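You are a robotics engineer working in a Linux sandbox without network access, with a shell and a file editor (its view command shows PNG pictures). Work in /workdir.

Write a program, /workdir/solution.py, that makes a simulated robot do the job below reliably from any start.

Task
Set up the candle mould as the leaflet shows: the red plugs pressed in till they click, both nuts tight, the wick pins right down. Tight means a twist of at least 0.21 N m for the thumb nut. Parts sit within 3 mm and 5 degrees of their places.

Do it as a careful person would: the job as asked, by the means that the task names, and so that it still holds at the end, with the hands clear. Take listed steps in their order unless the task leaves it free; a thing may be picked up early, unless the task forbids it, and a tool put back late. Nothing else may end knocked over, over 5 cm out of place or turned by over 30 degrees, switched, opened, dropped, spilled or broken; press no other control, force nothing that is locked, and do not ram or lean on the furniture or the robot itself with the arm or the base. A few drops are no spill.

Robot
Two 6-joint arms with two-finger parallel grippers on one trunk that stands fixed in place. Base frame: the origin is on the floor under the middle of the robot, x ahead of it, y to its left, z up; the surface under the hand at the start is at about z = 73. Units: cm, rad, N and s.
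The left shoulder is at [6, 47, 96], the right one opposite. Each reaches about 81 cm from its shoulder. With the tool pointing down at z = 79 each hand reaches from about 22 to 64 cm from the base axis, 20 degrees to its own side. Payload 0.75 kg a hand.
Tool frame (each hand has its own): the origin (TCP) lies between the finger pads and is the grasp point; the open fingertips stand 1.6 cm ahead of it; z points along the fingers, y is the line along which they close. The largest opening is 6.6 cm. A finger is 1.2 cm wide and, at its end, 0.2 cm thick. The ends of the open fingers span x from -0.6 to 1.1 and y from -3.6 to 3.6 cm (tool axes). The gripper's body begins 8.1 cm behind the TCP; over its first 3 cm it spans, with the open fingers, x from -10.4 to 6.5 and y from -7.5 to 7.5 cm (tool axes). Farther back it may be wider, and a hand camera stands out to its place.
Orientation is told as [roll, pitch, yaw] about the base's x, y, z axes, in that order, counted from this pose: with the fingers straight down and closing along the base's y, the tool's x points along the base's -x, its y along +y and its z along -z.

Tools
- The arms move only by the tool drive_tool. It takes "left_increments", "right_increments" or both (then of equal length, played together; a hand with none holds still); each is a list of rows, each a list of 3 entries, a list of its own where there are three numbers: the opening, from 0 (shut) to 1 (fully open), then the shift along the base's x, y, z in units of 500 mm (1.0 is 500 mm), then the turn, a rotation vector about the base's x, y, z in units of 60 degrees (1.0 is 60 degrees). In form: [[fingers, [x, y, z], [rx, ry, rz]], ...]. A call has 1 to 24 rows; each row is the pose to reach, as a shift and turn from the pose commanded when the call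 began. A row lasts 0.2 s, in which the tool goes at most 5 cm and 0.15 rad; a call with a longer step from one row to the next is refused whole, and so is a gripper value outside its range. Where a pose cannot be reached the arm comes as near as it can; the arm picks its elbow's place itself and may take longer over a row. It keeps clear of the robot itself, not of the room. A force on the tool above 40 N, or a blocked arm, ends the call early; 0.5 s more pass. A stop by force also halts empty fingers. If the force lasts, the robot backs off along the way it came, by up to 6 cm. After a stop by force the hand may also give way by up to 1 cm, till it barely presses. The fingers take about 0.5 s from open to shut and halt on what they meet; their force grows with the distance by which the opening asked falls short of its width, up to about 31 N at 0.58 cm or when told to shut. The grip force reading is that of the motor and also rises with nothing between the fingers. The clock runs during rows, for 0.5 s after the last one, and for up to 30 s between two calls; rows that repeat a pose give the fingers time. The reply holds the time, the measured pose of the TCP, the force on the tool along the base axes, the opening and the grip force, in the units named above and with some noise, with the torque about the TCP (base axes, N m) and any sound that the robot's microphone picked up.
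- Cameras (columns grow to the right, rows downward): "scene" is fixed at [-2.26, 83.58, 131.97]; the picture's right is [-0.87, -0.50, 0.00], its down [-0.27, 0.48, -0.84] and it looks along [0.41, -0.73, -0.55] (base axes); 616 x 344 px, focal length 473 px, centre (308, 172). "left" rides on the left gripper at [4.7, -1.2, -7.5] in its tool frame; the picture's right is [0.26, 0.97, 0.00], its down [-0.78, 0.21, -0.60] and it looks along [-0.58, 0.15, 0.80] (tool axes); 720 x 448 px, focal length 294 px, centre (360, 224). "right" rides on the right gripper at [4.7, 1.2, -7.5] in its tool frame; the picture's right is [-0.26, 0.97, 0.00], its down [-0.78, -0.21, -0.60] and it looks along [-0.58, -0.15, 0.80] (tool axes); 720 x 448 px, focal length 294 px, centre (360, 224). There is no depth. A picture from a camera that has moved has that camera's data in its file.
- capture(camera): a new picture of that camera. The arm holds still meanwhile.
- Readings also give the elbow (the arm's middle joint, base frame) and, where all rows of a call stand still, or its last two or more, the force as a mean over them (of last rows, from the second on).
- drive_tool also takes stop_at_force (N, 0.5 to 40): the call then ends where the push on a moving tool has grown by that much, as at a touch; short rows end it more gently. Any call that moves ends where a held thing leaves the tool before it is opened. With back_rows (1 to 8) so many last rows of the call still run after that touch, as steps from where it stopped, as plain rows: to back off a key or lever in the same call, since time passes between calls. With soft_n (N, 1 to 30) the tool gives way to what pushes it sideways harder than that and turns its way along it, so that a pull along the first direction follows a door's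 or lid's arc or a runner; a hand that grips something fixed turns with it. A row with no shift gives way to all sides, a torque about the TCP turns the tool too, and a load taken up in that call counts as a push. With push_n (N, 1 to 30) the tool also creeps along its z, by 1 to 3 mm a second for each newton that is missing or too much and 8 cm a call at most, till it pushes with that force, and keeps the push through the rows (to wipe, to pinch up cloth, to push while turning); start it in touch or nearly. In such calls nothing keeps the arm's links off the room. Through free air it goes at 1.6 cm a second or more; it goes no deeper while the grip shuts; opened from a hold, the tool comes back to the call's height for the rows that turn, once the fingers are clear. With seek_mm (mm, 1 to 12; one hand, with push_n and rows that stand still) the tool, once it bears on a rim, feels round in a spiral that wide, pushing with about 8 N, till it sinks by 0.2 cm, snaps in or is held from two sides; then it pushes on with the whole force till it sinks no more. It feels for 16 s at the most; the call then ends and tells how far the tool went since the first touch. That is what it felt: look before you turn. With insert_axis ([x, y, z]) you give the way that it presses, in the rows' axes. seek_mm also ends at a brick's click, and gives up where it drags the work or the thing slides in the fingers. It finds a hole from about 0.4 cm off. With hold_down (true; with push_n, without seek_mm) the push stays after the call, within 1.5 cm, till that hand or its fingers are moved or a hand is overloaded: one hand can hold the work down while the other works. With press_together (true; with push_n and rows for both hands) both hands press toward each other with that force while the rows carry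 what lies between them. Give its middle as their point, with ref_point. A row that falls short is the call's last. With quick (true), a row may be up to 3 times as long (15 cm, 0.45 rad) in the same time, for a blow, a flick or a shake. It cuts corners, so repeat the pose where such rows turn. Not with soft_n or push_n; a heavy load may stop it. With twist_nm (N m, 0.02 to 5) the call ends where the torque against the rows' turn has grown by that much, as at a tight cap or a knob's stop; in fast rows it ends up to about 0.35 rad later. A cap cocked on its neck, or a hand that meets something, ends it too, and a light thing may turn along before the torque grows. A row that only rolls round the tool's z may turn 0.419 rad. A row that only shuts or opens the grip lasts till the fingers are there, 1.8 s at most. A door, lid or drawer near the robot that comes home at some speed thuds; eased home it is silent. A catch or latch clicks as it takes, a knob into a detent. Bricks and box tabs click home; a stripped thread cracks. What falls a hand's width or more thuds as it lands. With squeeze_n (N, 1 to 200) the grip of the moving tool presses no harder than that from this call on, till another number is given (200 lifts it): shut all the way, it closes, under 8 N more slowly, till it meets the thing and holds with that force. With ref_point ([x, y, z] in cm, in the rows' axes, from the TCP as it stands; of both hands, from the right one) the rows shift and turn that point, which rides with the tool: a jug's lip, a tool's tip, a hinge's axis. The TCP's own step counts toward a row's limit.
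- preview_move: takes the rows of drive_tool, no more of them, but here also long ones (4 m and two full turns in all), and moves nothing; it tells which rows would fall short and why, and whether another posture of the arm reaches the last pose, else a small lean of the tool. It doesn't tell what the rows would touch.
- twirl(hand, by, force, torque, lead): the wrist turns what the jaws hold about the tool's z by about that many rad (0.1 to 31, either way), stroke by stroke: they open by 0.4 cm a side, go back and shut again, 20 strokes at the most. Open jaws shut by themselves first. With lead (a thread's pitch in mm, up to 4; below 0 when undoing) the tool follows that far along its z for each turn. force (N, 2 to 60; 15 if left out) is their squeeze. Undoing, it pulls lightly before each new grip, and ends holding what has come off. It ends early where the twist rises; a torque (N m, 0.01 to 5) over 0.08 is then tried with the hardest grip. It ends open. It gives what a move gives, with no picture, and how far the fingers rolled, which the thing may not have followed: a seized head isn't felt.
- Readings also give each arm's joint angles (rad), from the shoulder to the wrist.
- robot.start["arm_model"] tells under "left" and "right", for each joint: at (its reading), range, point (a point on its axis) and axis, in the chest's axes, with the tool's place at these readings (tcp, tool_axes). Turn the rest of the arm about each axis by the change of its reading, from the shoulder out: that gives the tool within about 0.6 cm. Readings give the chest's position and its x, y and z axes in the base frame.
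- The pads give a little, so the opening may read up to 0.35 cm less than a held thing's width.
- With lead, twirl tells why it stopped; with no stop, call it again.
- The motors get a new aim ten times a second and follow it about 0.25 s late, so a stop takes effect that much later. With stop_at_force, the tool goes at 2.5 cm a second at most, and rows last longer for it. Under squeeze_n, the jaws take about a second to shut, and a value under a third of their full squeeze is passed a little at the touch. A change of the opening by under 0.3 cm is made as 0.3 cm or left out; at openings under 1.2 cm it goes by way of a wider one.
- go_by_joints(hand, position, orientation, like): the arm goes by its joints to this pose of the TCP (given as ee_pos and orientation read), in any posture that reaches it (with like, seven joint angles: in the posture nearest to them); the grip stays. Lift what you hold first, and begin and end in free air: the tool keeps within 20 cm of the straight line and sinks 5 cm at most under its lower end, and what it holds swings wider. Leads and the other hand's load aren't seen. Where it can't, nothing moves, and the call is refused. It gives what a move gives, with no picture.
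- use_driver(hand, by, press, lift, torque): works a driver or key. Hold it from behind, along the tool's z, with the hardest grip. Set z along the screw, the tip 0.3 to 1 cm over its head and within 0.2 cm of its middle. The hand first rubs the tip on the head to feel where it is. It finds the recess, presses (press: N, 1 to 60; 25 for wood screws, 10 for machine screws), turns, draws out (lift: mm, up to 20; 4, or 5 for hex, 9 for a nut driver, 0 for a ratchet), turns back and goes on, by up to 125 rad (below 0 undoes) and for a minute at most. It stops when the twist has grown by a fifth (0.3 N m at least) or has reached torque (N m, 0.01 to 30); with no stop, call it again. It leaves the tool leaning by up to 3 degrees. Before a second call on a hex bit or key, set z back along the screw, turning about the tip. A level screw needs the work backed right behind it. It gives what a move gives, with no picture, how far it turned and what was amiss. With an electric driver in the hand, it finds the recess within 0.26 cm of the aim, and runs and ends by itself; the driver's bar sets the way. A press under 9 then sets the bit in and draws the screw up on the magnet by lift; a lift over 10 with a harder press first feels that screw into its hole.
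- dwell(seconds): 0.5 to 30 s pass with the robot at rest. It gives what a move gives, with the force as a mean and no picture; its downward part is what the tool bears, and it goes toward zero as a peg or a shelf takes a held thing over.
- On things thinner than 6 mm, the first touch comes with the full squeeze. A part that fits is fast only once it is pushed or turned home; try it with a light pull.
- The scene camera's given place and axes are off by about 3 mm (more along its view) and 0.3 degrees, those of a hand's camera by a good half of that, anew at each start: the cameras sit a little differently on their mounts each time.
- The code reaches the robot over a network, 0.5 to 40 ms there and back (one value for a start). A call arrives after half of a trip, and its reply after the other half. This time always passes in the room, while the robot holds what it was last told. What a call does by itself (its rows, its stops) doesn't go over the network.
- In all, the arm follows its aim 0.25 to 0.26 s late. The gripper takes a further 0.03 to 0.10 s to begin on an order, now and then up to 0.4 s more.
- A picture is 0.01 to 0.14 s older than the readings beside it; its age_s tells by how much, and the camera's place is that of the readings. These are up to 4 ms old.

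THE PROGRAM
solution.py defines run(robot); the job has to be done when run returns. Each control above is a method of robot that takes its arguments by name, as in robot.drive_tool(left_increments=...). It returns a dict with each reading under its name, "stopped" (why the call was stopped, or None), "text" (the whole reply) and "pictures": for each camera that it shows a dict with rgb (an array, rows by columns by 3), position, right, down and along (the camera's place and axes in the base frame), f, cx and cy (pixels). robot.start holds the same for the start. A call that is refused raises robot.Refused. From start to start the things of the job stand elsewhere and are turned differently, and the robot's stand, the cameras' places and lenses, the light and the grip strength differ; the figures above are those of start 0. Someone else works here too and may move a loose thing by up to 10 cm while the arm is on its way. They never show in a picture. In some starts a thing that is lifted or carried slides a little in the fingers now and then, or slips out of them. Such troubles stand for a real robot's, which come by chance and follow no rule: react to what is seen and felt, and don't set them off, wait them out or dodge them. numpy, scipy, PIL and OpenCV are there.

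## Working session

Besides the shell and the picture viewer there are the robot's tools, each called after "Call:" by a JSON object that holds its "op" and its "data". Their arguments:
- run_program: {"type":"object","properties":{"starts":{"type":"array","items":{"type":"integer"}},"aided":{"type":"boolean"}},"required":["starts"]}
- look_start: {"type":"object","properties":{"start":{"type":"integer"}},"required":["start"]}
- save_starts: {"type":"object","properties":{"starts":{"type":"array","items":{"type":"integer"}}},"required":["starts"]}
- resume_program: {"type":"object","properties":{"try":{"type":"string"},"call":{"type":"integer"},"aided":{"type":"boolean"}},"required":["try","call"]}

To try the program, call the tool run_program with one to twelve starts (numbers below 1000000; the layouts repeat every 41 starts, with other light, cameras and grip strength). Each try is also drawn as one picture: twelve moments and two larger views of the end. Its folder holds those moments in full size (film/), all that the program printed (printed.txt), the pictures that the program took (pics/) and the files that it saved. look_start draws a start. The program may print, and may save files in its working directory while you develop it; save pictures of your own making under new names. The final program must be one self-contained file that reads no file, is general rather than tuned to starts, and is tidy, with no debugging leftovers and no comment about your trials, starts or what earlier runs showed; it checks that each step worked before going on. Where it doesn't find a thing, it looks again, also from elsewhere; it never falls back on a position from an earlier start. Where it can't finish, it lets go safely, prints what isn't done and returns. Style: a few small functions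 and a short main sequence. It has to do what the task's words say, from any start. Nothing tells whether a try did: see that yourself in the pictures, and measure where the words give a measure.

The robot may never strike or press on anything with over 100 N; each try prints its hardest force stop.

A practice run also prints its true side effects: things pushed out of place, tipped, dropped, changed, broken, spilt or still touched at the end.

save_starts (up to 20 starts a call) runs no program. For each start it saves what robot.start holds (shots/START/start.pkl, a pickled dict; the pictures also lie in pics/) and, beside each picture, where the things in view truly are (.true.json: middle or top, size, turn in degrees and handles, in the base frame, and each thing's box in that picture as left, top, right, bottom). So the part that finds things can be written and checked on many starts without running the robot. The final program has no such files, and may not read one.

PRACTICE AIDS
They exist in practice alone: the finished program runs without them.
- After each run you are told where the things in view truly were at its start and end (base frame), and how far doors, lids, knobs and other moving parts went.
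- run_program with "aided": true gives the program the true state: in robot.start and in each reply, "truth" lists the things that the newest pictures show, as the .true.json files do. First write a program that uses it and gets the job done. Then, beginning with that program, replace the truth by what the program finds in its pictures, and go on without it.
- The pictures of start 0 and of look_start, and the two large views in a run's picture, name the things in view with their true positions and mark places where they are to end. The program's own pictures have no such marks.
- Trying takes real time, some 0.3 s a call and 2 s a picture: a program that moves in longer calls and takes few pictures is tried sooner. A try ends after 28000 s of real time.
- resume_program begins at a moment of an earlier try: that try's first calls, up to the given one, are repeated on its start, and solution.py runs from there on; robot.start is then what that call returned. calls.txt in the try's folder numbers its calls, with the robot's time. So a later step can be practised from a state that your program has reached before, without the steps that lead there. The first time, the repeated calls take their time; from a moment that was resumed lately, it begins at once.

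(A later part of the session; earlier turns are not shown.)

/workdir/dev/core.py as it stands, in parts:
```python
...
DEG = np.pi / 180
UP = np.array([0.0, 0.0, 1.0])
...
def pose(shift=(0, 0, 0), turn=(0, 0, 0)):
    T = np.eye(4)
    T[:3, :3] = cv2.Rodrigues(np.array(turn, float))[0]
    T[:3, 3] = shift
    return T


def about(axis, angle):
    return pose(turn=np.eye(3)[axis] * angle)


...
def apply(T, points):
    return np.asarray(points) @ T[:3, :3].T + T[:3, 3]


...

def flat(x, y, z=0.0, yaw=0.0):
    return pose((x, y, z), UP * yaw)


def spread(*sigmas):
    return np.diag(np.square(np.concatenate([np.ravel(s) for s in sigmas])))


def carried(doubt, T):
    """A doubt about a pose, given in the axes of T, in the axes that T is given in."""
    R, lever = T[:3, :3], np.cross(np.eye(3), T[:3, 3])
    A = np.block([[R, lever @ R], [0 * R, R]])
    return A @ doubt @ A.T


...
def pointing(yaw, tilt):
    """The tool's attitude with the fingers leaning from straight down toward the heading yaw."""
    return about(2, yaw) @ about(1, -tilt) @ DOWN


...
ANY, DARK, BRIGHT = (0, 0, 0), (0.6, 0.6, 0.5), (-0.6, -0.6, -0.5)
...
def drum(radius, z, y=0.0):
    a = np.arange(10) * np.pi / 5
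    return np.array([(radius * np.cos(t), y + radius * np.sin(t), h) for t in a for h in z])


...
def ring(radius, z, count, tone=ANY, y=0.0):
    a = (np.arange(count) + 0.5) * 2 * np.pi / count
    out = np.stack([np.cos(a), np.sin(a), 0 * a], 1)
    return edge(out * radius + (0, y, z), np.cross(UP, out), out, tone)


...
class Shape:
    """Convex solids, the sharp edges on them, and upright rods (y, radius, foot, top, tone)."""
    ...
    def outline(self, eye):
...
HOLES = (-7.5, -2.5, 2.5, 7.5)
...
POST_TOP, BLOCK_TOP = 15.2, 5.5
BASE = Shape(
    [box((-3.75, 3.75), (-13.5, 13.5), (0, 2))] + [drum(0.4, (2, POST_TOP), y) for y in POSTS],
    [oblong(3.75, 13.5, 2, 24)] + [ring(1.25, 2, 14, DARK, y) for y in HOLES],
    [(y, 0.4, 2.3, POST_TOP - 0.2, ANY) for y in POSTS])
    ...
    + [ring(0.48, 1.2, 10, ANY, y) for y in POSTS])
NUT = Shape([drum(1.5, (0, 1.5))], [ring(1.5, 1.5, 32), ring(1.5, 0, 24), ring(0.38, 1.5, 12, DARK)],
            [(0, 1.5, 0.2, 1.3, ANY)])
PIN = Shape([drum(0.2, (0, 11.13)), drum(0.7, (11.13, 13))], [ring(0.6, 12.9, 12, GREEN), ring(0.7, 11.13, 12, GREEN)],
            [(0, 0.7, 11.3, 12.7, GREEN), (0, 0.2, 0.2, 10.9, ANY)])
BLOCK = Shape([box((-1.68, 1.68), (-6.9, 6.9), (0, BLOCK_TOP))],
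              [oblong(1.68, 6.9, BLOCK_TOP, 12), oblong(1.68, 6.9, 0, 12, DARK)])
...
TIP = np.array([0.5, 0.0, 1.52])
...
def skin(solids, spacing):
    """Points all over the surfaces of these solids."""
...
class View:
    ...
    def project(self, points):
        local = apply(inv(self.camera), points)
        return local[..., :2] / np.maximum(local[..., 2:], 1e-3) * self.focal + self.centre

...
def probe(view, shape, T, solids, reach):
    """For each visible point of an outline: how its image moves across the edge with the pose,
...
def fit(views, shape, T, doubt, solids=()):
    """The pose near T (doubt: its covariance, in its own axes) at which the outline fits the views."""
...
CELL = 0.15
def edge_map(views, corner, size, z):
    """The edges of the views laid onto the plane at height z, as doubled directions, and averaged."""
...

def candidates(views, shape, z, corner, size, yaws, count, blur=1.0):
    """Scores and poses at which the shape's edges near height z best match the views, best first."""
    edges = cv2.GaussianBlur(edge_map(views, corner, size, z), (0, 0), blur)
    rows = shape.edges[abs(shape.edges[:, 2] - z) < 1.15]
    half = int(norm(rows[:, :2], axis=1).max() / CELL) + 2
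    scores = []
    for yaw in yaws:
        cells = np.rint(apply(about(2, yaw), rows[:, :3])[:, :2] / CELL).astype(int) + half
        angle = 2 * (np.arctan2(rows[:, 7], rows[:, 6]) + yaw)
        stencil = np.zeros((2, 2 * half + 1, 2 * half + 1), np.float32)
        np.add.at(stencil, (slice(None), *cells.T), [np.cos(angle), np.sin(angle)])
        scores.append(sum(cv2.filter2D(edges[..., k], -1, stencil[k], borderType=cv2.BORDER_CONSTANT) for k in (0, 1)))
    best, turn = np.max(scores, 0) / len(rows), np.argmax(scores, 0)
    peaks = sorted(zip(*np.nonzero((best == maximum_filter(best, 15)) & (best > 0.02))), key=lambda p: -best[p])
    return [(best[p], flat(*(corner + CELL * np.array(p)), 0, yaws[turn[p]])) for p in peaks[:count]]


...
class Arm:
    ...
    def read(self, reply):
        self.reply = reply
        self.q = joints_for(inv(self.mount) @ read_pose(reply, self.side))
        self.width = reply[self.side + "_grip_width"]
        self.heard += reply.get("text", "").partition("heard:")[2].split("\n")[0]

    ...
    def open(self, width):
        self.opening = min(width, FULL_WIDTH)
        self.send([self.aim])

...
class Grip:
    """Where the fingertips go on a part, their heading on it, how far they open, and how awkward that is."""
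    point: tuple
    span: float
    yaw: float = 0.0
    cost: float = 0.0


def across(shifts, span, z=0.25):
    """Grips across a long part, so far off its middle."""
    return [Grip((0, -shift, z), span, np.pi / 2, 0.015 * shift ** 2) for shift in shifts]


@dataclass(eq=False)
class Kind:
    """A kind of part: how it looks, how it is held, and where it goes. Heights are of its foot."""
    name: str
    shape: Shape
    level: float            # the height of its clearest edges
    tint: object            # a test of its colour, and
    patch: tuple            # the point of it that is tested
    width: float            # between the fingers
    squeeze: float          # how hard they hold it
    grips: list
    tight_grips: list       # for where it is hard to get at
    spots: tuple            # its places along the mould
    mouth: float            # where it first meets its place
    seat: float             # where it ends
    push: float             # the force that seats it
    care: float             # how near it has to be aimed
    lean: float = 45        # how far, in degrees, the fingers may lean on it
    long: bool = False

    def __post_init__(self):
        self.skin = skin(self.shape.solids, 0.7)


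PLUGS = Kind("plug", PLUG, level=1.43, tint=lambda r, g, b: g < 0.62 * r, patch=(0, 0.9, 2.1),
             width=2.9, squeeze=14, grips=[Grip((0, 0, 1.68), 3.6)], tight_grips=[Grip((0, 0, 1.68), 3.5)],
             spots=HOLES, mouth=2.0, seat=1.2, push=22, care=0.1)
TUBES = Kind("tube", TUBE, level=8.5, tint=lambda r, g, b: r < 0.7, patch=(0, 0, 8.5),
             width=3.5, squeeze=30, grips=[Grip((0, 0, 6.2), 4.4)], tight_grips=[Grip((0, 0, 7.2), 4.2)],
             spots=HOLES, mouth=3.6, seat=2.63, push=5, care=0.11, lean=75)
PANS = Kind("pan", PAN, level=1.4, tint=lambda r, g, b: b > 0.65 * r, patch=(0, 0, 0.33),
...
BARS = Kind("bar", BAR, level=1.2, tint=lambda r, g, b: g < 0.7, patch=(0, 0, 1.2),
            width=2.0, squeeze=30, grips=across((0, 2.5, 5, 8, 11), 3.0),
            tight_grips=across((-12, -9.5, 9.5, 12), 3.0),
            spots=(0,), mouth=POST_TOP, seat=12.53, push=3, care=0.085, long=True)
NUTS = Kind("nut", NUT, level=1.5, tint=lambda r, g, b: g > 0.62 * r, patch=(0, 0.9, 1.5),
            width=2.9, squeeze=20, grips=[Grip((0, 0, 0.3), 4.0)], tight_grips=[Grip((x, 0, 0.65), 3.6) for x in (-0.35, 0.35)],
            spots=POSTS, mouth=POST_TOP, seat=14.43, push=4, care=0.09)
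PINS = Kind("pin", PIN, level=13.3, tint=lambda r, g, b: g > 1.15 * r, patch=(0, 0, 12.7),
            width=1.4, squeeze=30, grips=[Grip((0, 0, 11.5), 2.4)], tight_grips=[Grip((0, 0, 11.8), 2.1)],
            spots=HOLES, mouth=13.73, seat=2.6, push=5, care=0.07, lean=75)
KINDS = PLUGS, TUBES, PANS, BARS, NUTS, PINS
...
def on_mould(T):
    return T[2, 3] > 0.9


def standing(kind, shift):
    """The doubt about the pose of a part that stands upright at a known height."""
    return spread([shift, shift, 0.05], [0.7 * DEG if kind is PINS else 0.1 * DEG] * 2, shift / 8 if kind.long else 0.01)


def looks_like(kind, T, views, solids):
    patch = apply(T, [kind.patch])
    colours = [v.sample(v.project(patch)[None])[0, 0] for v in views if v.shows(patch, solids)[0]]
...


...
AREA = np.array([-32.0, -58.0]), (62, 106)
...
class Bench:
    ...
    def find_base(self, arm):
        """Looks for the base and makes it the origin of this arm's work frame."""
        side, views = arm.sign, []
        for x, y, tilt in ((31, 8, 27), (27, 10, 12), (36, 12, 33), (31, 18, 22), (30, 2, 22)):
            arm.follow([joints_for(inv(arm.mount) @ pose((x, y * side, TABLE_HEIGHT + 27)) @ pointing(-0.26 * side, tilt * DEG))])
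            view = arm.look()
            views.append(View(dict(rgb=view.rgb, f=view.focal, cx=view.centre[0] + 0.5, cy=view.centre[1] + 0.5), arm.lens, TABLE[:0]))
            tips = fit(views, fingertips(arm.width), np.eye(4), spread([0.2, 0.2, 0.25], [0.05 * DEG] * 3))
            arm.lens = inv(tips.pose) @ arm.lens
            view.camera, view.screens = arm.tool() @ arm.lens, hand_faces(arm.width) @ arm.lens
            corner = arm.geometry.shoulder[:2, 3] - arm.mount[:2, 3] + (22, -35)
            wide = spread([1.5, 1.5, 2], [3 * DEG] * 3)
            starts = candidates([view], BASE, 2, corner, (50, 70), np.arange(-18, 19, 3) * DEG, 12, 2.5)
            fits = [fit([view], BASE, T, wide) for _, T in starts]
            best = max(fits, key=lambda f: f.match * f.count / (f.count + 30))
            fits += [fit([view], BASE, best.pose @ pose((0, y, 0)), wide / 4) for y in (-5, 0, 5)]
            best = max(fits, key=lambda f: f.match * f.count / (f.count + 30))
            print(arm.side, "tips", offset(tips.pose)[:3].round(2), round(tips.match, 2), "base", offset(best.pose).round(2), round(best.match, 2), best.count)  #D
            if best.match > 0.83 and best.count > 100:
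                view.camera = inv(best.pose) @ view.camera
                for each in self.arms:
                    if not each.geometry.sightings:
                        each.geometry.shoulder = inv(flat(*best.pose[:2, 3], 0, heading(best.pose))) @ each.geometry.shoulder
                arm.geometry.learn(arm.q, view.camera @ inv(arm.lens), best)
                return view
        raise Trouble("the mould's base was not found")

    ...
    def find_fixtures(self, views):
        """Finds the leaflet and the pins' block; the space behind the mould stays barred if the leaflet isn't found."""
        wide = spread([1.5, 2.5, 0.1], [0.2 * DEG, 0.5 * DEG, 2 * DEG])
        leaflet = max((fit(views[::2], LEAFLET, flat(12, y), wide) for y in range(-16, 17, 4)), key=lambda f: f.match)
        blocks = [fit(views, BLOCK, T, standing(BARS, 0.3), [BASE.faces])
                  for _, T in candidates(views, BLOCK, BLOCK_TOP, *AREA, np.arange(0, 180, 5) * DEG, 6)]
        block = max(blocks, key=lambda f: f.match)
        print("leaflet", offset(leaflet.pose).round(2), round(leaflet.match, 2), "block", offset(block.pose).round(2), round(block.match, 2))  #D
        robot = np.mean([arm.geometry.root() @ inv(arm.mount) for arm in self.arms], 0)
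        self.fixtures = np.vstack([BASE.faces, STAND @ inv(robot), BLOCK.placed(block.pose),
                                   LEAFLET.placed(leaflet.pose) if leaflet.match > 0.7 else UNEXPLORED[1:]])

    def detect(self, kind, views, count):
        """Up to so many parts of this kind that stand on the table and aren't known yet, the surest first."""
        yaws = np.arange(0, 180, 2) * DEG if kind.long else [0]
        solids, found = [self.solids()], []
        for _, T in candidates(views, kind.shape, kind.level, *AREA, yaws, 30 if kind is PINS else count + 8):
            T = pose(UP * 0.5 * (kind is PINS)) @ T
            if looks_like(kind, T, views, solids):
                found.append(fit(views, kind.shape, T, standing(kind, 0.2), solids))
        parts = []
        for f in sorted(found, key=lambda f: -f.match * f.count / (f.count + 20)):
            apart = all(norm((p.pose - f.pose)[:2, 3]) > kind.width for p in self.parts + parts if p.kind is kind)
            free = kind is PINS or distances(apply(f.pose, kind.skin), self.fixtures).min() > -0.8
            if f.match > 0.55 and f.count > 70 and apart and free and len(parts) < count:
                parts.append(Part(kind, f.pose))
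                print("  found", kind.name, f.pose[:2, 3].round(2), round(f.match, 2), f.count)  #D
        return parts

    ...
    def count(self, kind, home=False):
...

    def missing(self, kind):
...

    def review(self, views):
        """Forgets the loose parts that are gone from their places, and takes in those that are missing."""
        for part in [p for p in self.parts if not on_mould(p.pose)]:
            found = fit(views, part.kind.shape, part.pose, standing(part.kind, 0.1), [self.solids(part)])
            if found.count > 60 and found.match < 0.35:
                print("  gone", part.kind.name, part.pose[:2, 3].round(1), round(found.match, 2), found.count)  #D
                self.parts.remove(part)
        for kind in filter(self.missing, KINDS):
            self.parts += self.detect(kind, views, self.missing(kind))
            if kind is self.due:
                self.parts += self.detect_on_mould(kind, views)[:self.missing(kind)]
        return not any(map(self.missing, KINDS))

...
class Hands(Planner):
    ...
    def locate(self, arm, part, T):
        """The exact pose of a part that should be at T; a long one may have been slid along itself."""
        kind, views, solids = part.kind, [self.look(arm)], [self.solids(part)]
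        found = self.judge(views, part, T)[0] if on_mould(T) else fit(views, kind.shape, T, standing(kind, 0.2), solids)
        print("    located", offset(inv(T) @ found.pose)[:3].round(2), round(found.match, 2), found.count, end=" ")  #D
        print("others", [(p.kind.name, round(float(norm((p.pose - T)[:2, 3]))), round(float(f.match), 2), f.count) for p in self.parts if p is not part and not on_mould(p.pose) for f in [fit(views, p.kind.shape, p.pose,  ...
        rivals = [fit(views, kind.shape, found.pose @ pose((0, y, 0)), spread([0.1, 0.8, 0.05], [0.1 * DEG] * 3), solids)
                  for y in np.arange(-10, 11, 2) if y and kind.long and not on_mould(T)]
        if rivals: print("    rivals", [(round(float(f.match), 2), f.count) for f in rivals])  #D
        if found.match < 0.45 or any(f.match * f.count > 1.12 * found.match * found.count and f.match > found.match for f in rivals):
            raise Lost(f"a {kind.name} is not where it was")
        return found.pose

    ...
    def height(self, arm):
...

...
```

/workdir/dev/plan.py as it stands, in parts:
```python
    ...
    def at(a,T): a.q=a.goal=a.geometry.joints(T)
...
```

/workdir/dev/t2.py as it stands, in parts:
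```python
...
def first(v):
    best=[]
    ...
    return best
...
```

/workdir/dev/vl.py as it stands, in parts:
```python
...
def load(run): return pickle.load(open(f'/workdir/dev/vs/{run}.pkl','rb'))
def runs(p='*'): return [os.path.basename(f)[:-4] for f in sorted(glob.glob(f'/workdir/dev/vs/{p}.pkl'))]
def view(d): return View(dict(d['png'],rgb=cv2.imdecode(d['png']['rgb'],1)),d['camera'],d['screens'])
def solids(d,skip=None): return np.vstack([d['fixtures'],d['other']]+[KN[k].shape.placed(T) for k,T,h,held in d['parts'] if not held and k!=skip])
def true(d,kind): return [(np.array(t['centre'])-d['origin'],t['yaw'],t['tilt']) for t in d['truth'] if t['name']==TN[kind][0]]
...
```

View /workdir/v/a.png

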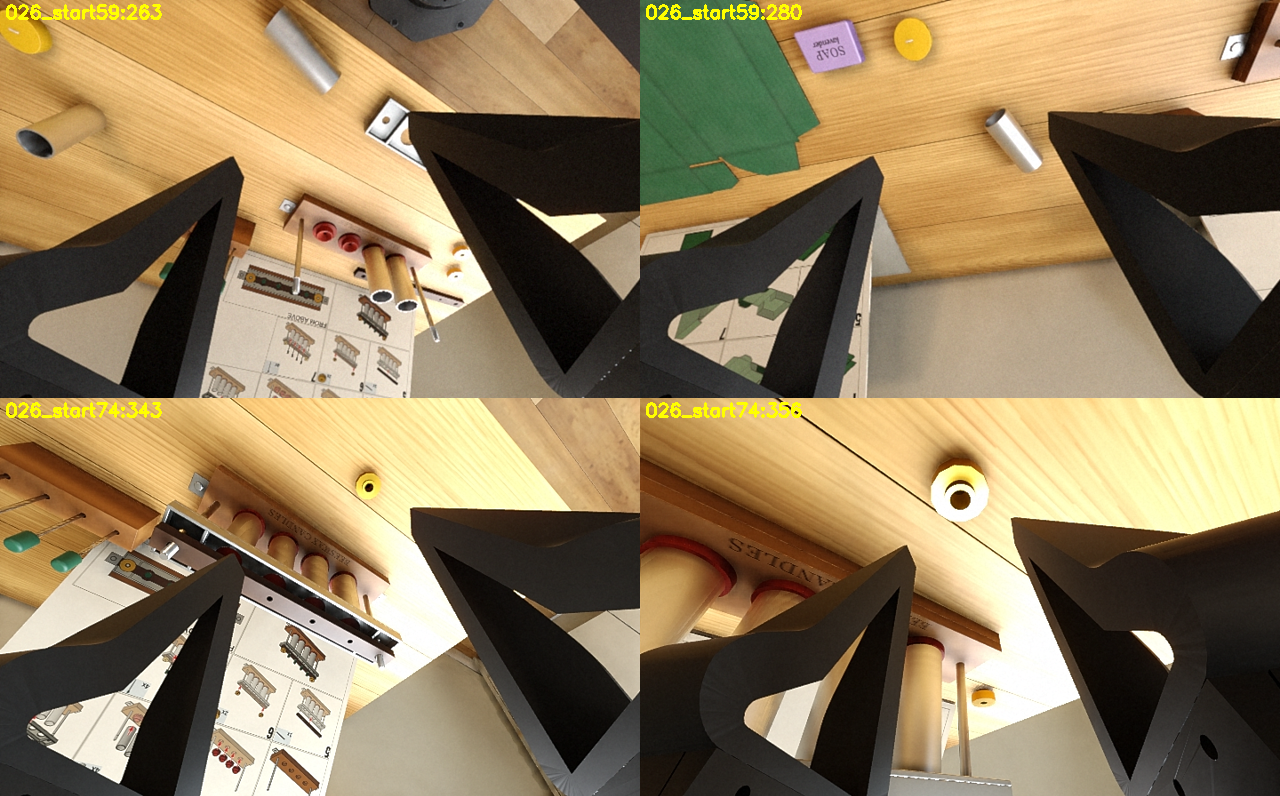

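```bash
cd /workdir/dev; cat > t18.py <<'E'
from vl import *
# close views of nuts with truth: scan ring radius/height
def score(items,r,z,tone=ANY):
    s=[]
    for v,T,sol in items:
        sh=Shape([drum(0.7,(0,0.5)),drum(1.45,(0.5,1.5))],[ring(r,z,40,tone)])
        sl,st=probe(v,sh,T,sol,1)
        if len(st)>4: s.append(np.minimum(st[:,st.shape[1]//2],0.25).mean())
    return np.mean(s) if s else 0
up=[];down=[]
for r in runs():
    for d in load(r):
        if d['held'] or d['why'][0] not in('locate',): continue
        v=None
        for c,yaw,tilt in true(d,'nut'):
            if c[2]<1 and norm(c-d['camera'][:3,3])<19:
                v=v or view(d); T=pose(c*(1,1,0)+(0,0,.75))@about(1,np.pi*(tilt>90))@pose((0,0,-.75))
                sh=Shape([drum(1.5,(0.5,1.5))],[ring(1.47,1.5 if tilt<90 else .5,32)]+([ring(0.38,1.5,12,DARK)] if tilt<90 else [ring(.7,0,16)]))
                f=fit([v],sh,T,standing(NUTS,0.15),[solids(d,'nut')])
                if f.count>35 and f.match>.6: (up if tilt<90 else down).append((v,f.pose,[solids(d,'nut')]))
print(len(up),len(down))
for name,items in(('up',up),('down',down)):
    print(name,'r=1.47 z',[(round(z,2),round(float(score(items,1.47,z)),3)) for z in np.arange(0,1.7,.1)])
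    print(name,'top r',[(round(r,2),round(float(score(items,r,1.5 if name=='up' else .5)),3)) for r in np.arange(1.3,1.6,.03)])
print('hole up',[(round(r,2),round(float(score(up,r,1.5,DARK)),3)) for r in np.arange(.3,.55,.03)])
print('hub',[(round(r,2),round(float(score(down,r,0)),3)) for r in np.arange(.3,.9,.03)])
ims=[]
for v,T,s in (up[:10]+down[:2]):
    p=v.project(apply(T,[(0,0,.75)]))[0].astype(int); im=np.pad(v.rgb,((50,50),(50,50),(0,0)))[p[1]:p[1]+100,p[0]:p[0]+100]; ims.append(cv2.resize(im,None,fx=3,fy=3,interpolation=cv2.INTER_CUBIC))
ims+=[0*ims[0]]*(-len(ims)%4)
cv2.imwrite('../v/a.png',np.vstack([np.hstack(ims[i:i+4]) for i in range(0,len(ims),4)])[...,::-1])
E
python t18.py 2>&1 | sed 's/np.float64//g'
```

```text
29 2
up r=1.47 z [((0.0), 0.058), ((0.1), 0.059), ((0.2), 0.058), ((0.3), 0.059), ((0.4), 0.075), ((0.5), 0.096), ((0.6), 0.075), ((0.7), 0.057), ((0.8), 0.049), ((0.9), 0.046), ((1.0), 0.045), ((1.1), 0.046), ((1.2), 0.055), ((1.3), 0.077), ((1.4), 0.111), ((1.5), 0.156), ((1.6), 0.096)]
up top r [((1.3), 0.011), ((1.33), 0.017), ((1.36), 0.029), ((1.39), 0.053), ((1.42), 0.096), ((1.45), 0.141), ((1.48), 0.156), ((1.51), 0.131), ((1.54), 0.083), ((1.57), 0.047), ((1.6), 0.029)]
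down r=1.47 z [((0.0), 0.061), ((0.1), 0.062), ((0.2), 0.083), ((0.3), 0.108), ((0.4), 0.17), ((0.5), 0.199), ((0.6), 0.169), ((0.7), 0.131), ((0.8), 0.109), ((0.9), 0.082), ((1.0), 0.069), ((1.1), 0.067), ((1.2), 0.071), ((1.3), 0.072), ((1.4), 0.075), ((1.5), 0.08), ((1.6), 0.078)]
down top r [((1.3), 0.004), ((1.33), 0.007), ((1.36), 0.016), ((1.39), 0.039), ((1.42), 0.101), ((1.45), 0.173), ((1.48), 0.202), ((1.51), 0.181), ((1.54), 0.107), ((1.57), 0.064), ((1.6), 0.053)]
hole up [((0.3), 0.052), ((0.33), 0.113), ((0.36), 0.202), ((0.39), 0.233), ((0.42), 0.236), ((0.45), 0.218), ((0.48), 0.121), ((0.51), 0.035), ((0.54), 0.008)]
hub [((0.3), 0.017), ((0.33), 0.02), ((0.36), 0.019), ((0.39), 0.026), ((0.42), 0.076), ((0.45), 0.224), ((0.48), 0.25), ((0.51), 0.25), ((0.54), 0.25), ((0.57), 0.211), ((0.6), 0.071), ((0.63), 0.017), ((0.66), 0.006), ((0.69), 0.006), ((0.72), 0.015), ((0.75), 0.049), ((0.78), 0.09), ((0.81), 0.089), ((0.84), 0.079), ((0.87), 0.076), ((0.9), 0.052)]
```

View /workdir/v/a.png

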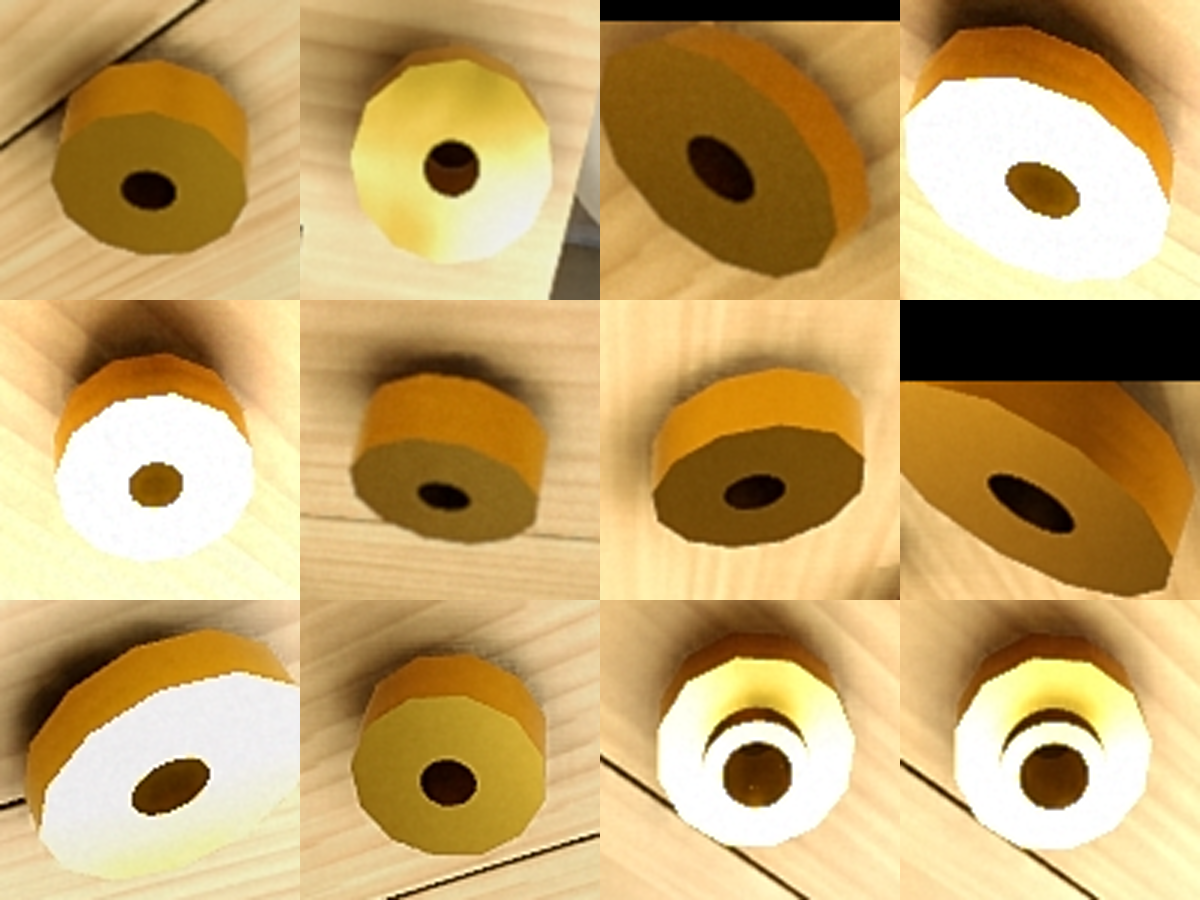

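```bash
cd /workdir; cp -r src dev/src_v4; python - <<'E'
import re
def sub(f,a,b,n=1):
    s=open(f).read(); assert s.count(a)>=1,(f,a); assert n==0 or s.count(a)==n,(f,a,s.count(a)); open(f,'w').write(s.replace(a,b))
A,B,C,D,P,J=['src/'+n+'.py' for n in('a_geo','b_see','c_arm','d_bench','e_plan','f_job')]
sub(A,'''NUT = Shape([drum(1.5, (0, 1.5))], [ring(1.5, 1.5, 32), ring(1.5, 0, 24), ring(0.38, 1.5, 12, DARK)],
            [(0, 1.5, 0.2, 1.3, ANY)])''','''NUT = Shape(
    [drum(0.8, (0, 0.5)), drum(1.5, (0.5, 1.5))],
    [ring(1.475, z, 32) for z in (0.5, 1.5)] + [ring(0.41, 1.5, 14, DARK), ring(0.51, 0, 14, DARK), ring(0.79, 0, 14)],
    [(0, 1.475, 0.6, 1.4, ANY)])''')
sub(A,'''def flat(x, y, z=0.0, yaw=0.0):
    return pose((x, y, z), UP * yaw)
''','''def flat(x, y, z=0.0, yaw=0.0):
    return pose((x, y, z), UP * yaw)


def upright(T):
    return T[2, 2] > 0.9
''')
sub(B,'''def candidates(views, shape, z, corner, size, yaws, count, blur=1.0):
    """Scores and poses at which the shape's edges near height z best match the views, best first."""
    edges = cv2.GaussianBlur(edge_map(views, corner, size, z), (0, 0), blur)
    rows = shape.edges[abs(shape.edges[:, 2] - z) < 1.15]
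    half = int(norm(rows[:, :2], axis=1).max() / CELL) + 2
    scores = []
    for yaw in yaws:
        cells = np.rint(apply(about(2, yaw), rows[:, :3])[:, :2] / CELL).astype(int) + half
        angle = 2 * (np.arctan2(rows[:, 7], rows[:, 6]) + yaw)
        stencil = np.zeros((2, 2 * half + 1, 2 * half + 1), np.float32)
        np.add.at(stencil, (slice(None), *cells.T), [np.cos(angle), np.sin(angle)])
        scores.append(sum(cv2.filter2D(edges[..., k], -1, stencil[k], borderType=cv2.BORDER_CONSTANT) for k in (0, 1)))
    best, turn = np.max(scores, 0) / len(rows), np.argmax(scores, 0)
    peaks = sorted(zip(*np.nonzero((best == maximum_filter(best, 15)) & (best > 0.02))), key=lambda p: -best[p])
    return [(best[p], flat(*(corner + CELL * np.array(p)), 0, yaws[turn[p]])) for p in peaks[:count]]''',
'''def candidates(views, shape, attitudes, z, area, count, blur=1.0):
    """The poses, each one of these attitudes shifted within the area, whose edges near height z best match the views."""
    edges = cv2.GaussianBlur(edge_map(views, *area, z), (0, 0), blur)
    best, choice = np.zeros(edges.shape[:2]), np.zeros(edges.shape[:2], int)
    for index, T in enumerate(attitudes):
        rows = shape.outline(apply(inv(T), (1, 0, 100)))
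        rows = rows[abs(apply(T, rows[:, :3])[:, 2] - z) < 1.15]
        cells = np.rint(apply(T, rows[:, :3])[:, :2] / CELL).astype(int)
        half = abs(cells).max()
        u, v, _ = T[:3, :3] @ rows[:, 3:6].T
        stencil = np.zeros((2, 2 * half + 1, 2 * half + 1), np.float32)
        np.add.at(stencil, (slice(None), *(cells + half).T), np.array([v * v - u * u, -2 * u * v]) / (u @ u + v @ v))
        score = sum(cv2.filter2D(edges[..., k], -1, stencil[k], borderType=cv2.BORDER_CONSTANT) for k in (0, 1))
        choice[score > best], best = index, np.maximum(score, best)
    peaks = sorted(zip(*np.nonzero((best == maximum_filter(best, 15)) & (best > 0.02))), key=lambda p: -best[p])
    return [flat(*(area[0] + CELL * np.array(p))) @ attitudes[choice[p]] for p in peaks[:count]]


def headings(first, last, step, T=np.eye(4)):
    """A pose turned about the vertical by each of these angles, given in degrees."""
    return [about(2, angle * DEG) @ T for angle in range(first, last, step)]''')
# bench
sub(D,'''    cost: float = 0.0


def across''','''    cost: float = 0.0

    def tool(self, tilt):
        """The tool's pose in the part's frame; the lower corner of the leaning fingertips keeps its height."""
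        return pose(self.point + UP * 0.52 * abs(np.sin(tilt))) @ pointing(self.yaw, tilt) @ pose(-TIP)


@dataclass(frozen=True)
class Pinch(Grip):
    """A grip on a toppled part: from any side, the fingertips reach so far past a point of its axis."""
    depth: float = 0.0

    def tool(self, tilt):
        return pose(self.point) @ pointing(0, tilt) @ pose(UP * self.depth - TIP)


def pinches(z, span, depths):
    """Pinches at this height of a round part, the surest first."""
    return [Pinch((0, 0, z), span, 0, 0.6 * rank, depth) for rank, depth in enumerate(depths)]


def across''')
sub(D,'''    long: bool = False

    def __post_init__(self):
        self.skin = skin(self.shape.solids, 0.7)
''','''    long: bool = False
    falls: tuple = ()       # the angles, in degrees, by which it can topple, and
    pinches: tuple = ()     # how it is held then

    def __post_init__(self):
        self.skin = skin(self.shape.solids, 0.7)

    def fallen(self, angle):
        """Its pose on the table when it has toppled by this angle, with the point of its pinches over the origin."""
        T = about(1, angle * DEG) @ inv(pose(self.pinches[0].point))
        return pose(-UP * apply(T, self.skin)[:, 2].min()) @ T
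''')
sub(D,"spots=HOLES, mouth=2.0, seat=1.2, push=22, care=0.1)","spots=HOLES, mouth=2.0, seat=1.2, push=22, care=0.1,\n             falls=(90, 180), pinches=pinches(1.12, 4.8, [0.5]))")
sub(D,"push=5, care=0.11, lean=75)","push=5, care=0.11, lean=75,\n             falls=(90,), pinches=pinches(6.2, 4.4, [0.8, 0.35]))")
sub(D,"seat=14.43, push=4, care=0.09)","seat=14.43, push=4, care=0.09,\n            falls=(90, 180), pinches=pinches(1.0, 4.0, [0.35, -0.08]))")
sub(D,"push=5, care=0.07, lean=75)","push=5, care=0.07, lean=75,\n            falls=(87.4,), pinches=pinches(12.05, 2.4, [0.22]))")
sub(D,'''    return T[2, 3] > 0.9


def standing(kind, shift):
    """The doubt about the pose of a part that stands upright at a known height."""
    return spread([shift, shift, 0.05], [0.7 * DEG if kind is PINS else 0.1 * DEG] * 2, shift / 8 if kind.long else 0.01)
''','''    return upright(T) and T[2, 3] > 0.9


def resting(kind, T, shift):
    """The doubt about the pose T of a part that rests at a known height."""
    if upright(T):
        return spread([shift, shift, 0.05], [0.7 * DEG if kind is PINS else 0.1 * DEG] * 2, shift / 8 if kind.long else 0.01)
    doubt = spread([shift, shift, 0.05], [0.1 * DEG] * 2, shift / 5)
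    return carried(doubt, inv(T) @ pose(apply(T, kind.pinches[0].point)))
''')
sub(D,'''            starts = candidates([view], BASE, 2, corner, (50, 70), np.arange(-18, 19, 3) * DEG, 12, 2.5)
            fits = [fit([view], BASE, T, wide) for _, T in starts]
''','''            fits = [fit([view], BASE, T, wide) for T in candidates([view], BASE, headings(-18, 19, 3), 2, (corner, (50, 70)), 12, 2.5)]
''')
sub(D,'''        blocks = [fit(views, BLOCK, T, standing(BARS, 0.3), [BASE.faces])
                  for _, T in candidates(views, BLOCK, BLOCK_TOP, *AREA, np.arange(0, 180, 5) * DEG, 6)]''','''        blocks = [fit(views, BLOCK, T, resting(BARS, T, 0.3), [BASE.faces])
                  for T in candidates(views, BLOCK, headings(0, 180, 5), BLOCK_TOP, AREA, 6)]''')
sub(D,'''    def detect(self, kind, views, count):
        """Up to so many parts of this kind that stand on the table and aren't known yet, the surest first."""
        yaws = np.arange(0, 180, 2) * DEG if kind.long else [0]
        solids, found = [self.solids()], []
        for _, T in candidates(views, kind.shape, kind.level, *AREA, yaws, 30 if kind is PINS else count + 8):
            T = pose(UP * 0.5 * (kind is PINS)) @ T
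            if looks_like(kind, T, views, solids):
                found.append(fit(views, kind.shape, T, standing(kind, 0.2), solids))
        parts = []
''','''    def detect(self, kind, views, count, falls=()):
        """Up to so many parts of this kind on the table, upright or toppled, that aren't known yet; the surest first."""
        attitudes = headings(0, 180, 2) if kind.long else [pose(UP * 0.5 * (kind is PINS))]
        guesses = candidates(views, kind.shape, attitudes, kind.level, AREA, 30 if kind is PINS else count + 8)
        for T in map(kind.fallen, falls):
            level = apply(T, kind.pinches[0].point)[2]
            guesses += candidates(views, kind.shape, headings(0, 360, 4 if T[2, 2] > -0.9 else 360, T), level, AREA, 30, 1.5)
        solids, parts = [self.solids()], []
        found = [fit(views, kind.shape, T, resting(kind, T, 0.2), solids) for T in guesses if looks_like(kind, T, views, solids)]
''')
sub(D,"standing(part.kind, 0.1)","resting(part.kind, part.pose, 0.1)")
sub(D,"self.parts += self.detect(kind, views, self.missing(kind))","self.parts += self.detect(kind, views, self.missing(kind), kind.falls)")
sub(D,'''print("  found", kind.name, f.pose[:2, 3].round(2), round(f.match, 2), f.count)  #D''','''print("  found", kind.name, f.pose[:3, 3].round(2), f.pose[:3, 2].round(2), round(f.match, 2), f.count)  #D''')
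sub(J,"standing(kind, 0.2)","resting(kind, T, 0.2)")
sub(J,"standing(p.kind, 0.1)","resting(p.kind, p.pose, 0.1)")
E
grep -n 'standing\|candidates' src/*.py; cat dev/plan.py | head -80; cat dev/dryrun.py
```

```text
src/b_see.py:144:def candidates(views, shape, attitudes, z, area, count, blur=1.0):
src/d_bench.py:216:            fits = [fit([view], BASE, T, wide) for T in candidates([view], BASE, headings(-18, 19, 3), 2, (corner, (50, 70)), 12, 2.5)]
src/d_bench.py:249:                  for T in candidates(views, BLOCK, headings(0, 180, 5), BLOCK_TOP, AREA, 6)]
src/d_bench.py:259:        guesses = candidates(views, kind.shape, attitudes, kind.level, AREA, 30 if kind is PINS else count + 8)
src/d_bench.py:262:            guesses += candidates(views, kind.shape, headings(0, 360, 4 if T[2, 2] > -0.9 else 360, T), level, AREA, 30, 1.5)
"""offline planner test on all layouts"""
from core import *
import pickle,json,sys,time
LEAF=json.load(open('leaf.json'))
HID={3:[(PLUGS,-19.4,30.6),(PLUGS,-19.1,20.3),(PANS,-15,1)],15:[(PLUGS,-19.5,25),(PANS,-17.5,0)],20:[(PLUGS,-19.5,25)]}
def world(i,seed=0):
    s=pickle.load(open(f'../shots/{i}/start.pkl','rb'))
    class R: start=s
    j=Job(R); t=json.load(open(f'../shots/{i}/pics/000_scene.true.json'))['things']
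    seen={}
    for c in ('scene','left','right'):
        for x in json.load(open(f'../shots/{i}/pics/000_{c}.true.json'))['things']: seen[x['name'],tuple(x['centre'])]=x
    t=list(seen.values())
    pins=[x['centre'] for x in t if x['name']=='wick pin']; bx=pins[0][0]-8; by=max(p[1] for p in pins)+19.4
    by=round(by/5)*5
    rng=np.random.default_rng(seed+i)
    for a in j.arms:
        side=np.sign(a.mount[1,3]); a.geometry.shoulder=pose((-bx,-by,-73))@a.mount; a.geometry.errors[:6]=rng.normal(0,1.8*DEG,6)*(seed>0)
        a.q=joints_for(pose((23, -4 * side, 8)) @ pointing(-0.2 * side, 0))
    j.fixtures=np.vstack([BASE.faces,STAND@pose((bx,by,73)),BLOCK.placed(flat(8,-24.5)),LEAFLET.placed(flat(*LEAF[str(i)][:2],0,LEAF[str(i)][2]))])
    K={'rubber plug':PLUGS,'mould tube':TUBES,'pouring pan':PANS,'wick bar':BARS,'thumb nut':NUTS}
    for x in t:
        if x['name'] in K:
            k=K[x['name']]; j.parts.append(Part(k,flat(x['centre'][0]-bx,x['centre'][1]-by,0,(x['yaw']-90)*DEG*k.long)))
    for n in range(4): j.parts.append(Part(PINS,flat(8,-19.4-3.4*n,.5)))
    for k,x,y in HID.get(i,[]):
        if all(p.kind is not k or norm(p.pose[:2,3]-(x,y))>1 for p in j.parts): j.parts.append(Part(k,flat(x,y)))
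    for k in KINDS:
        while len([p for p in j.parts if p.kind is k])<len(k.spots):
            n=len(j.parts); j.parts.append(Part(k,flat(-5-(n-14)*5,(-38 if k is TUBES else 40)))); print('   (made up',k.name,')')
    P=[p.pose[:2,3] for p in j.parts]; j.work_area=np.min(P,0),np.max(P,0)
    return j,(round(bx),by)
def go(i,seed=0):
    j,b=world(i,seed); log=[]; t0=time.time()
    def at(a,T): a.q=a.goal=a.geometry.joints(T)
    def trav(a,q,what):
        if q is None: log.append('!NOIK'+what); return
        p=a.route(q,j.obstacles(a),4 if a.held else 13)
        if p is None: log.append('!NOROUTE'+what)
        a.q=a.goal=q
    def move(c):
        a=c.hold.arm; k=c.part.kind; o=j.other(a); side=np.sign(o.mount[1,3]); rest=joints_for(pose((23,-4*side,8))@pointing(-.2*side,0))
        if abs(o.q-rest).max()>.05: trav(o,rest,'park')
        G=c.hold.tool(); a.width=c.hold.grip.span; trav(a,a.geometry.joints(c.start@G@BACK),'pick'); a.held=c.part; a.grip=inv(G); a.width=k.width
        at(a,pose(UP*(rise(k,c.start)+HOVER))@c.start@G); trav(a,a.geometry.joints(pose(UP*(rise(k,c.end)+HOVER))@c.end@G),'bring')
        if k is PINS:
            target=c.end[:3,3]*(1,1,0)+UP*k.mouth; q=next(j.viewpoints(o,target,np.arctan2(*(target-o.geometry.root()[:3,3])[1::-1]),45*DEG,24),None); trav(o,q,'helper')
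        a.held=None; a.width=c.hold.grip.span; c.part.pose=c.end; c.part.waiting=True; at(a,c.end@G@BACK)
        log.append('%s%s%d%s(%.1f)'%(k.name[:2],a.side[0].upper(),round(c.hold.tilt/DEG),('s%d'%c.hold.grip.point[1] if c.hold.grip.point[1] else '')+'T'*(c.hold.grip not in k.grips)+('' if on_mould(c.end) else '->%d,%d'%tuple(c.end[:2,3])),c.cost)); return True
    j.move=move
    def shove(part):
        j.approach=lambda h,T: log.append('SHOVE'+h.arm.side[0]); j.let_go=lambda *a:0
        pts=[]
        for a in j.arms: a.settle=lambda T,*x: pts.append(T); a.glide=lambda T,**k: pts.append(T)
        j.find_anew=lambda p: setattr(p,'pose',pose((pts[1]-pts[0])[:3,3]*(1-1.1/norm((pts[1]-pts[0])[:3,3])))@p.pose)
        return Job.shove(j,part)
    j.shove=shove
    try:
        for k in KINDS:
            j.step(k)
            if k is NUTS:
                for p in [p for p in j.parts if p.kind is NUTS]: n=Nut(j,p); log.append('[%s%d:%d]'%(n.arm.side[0],n.hold.tilt/DEG+.5,(len(n.path)-1)*7.5))
    except Trouble as e: log.append('FAIL '+str(e))
    print(i,b,'%.0fs'%(time.time()-t0),' '.join(log),flush=True)
if __name__=='__main__':
    for i in eval(sys.argv[1]): go(i,int(sys.argv[2]) if len(sys.argv)>2 else 0)
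"""control flow dry run with a perfect robot"""
import plan,core,sys
from core import *
np.set_printoptions(precision=2,suppress=True,linewidth=200)
j,b=plan.world(int(sys.argv[1]))
class R:
    n=0; truth=None
    class Refused(Exception): pass
    def checkpoint(s,j,name,e): print('==',name)
    def nut(s,j,arm,nut,hold,tag,t): print('      ',tag)
j.robot=R()
def send(self,aims,**o):
    self.q=self.goal; self.aim=aims[-1]
    if self.opening: self.width=self.opening
    elif 'squeeze_n' in o: self.width=2.72 if j.cur.grip.span==5.2 else j.cur.grip.span-1.05
    elif not self.held and j.cur.grip.span!=5.2: self.width=0
    self.reply[self.side+'_ft_torque']=[0,0,.05+.15*max(0,sum(n.flats for n in NS)-96)]; self.reply[self.side+'_contact_force']=[0,0,0]
Arm.send=send
NS=[]; oi=Nut.__init__
def ni(s,*a): oi(s,*a); NS.append(s)
Nut.__init__=ni
op=Arm.press
def press(s,p,f):
    op(s,p,f)
    if f>20: s.heard+=' snap'
Arm.press=press
oa=Hands.approach
def ap(s,h,T): s.cur=h; oa(s,h,T)
Hands.approach=ap
class V: pass
def look(s,arm):
    v=V(); v.camera=arm.tool()@arm.lens; v.found=Fit(np.eye(4),1,1,0,0); return v
Bench.look=look
core.fit=lambda views,shape,T,doubt,solids=(): Fit(T.copy(),.9,100,0,0)
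Job.explore=lambda s:0
core.Job=lambda r:j
core.run(j.robot)
```

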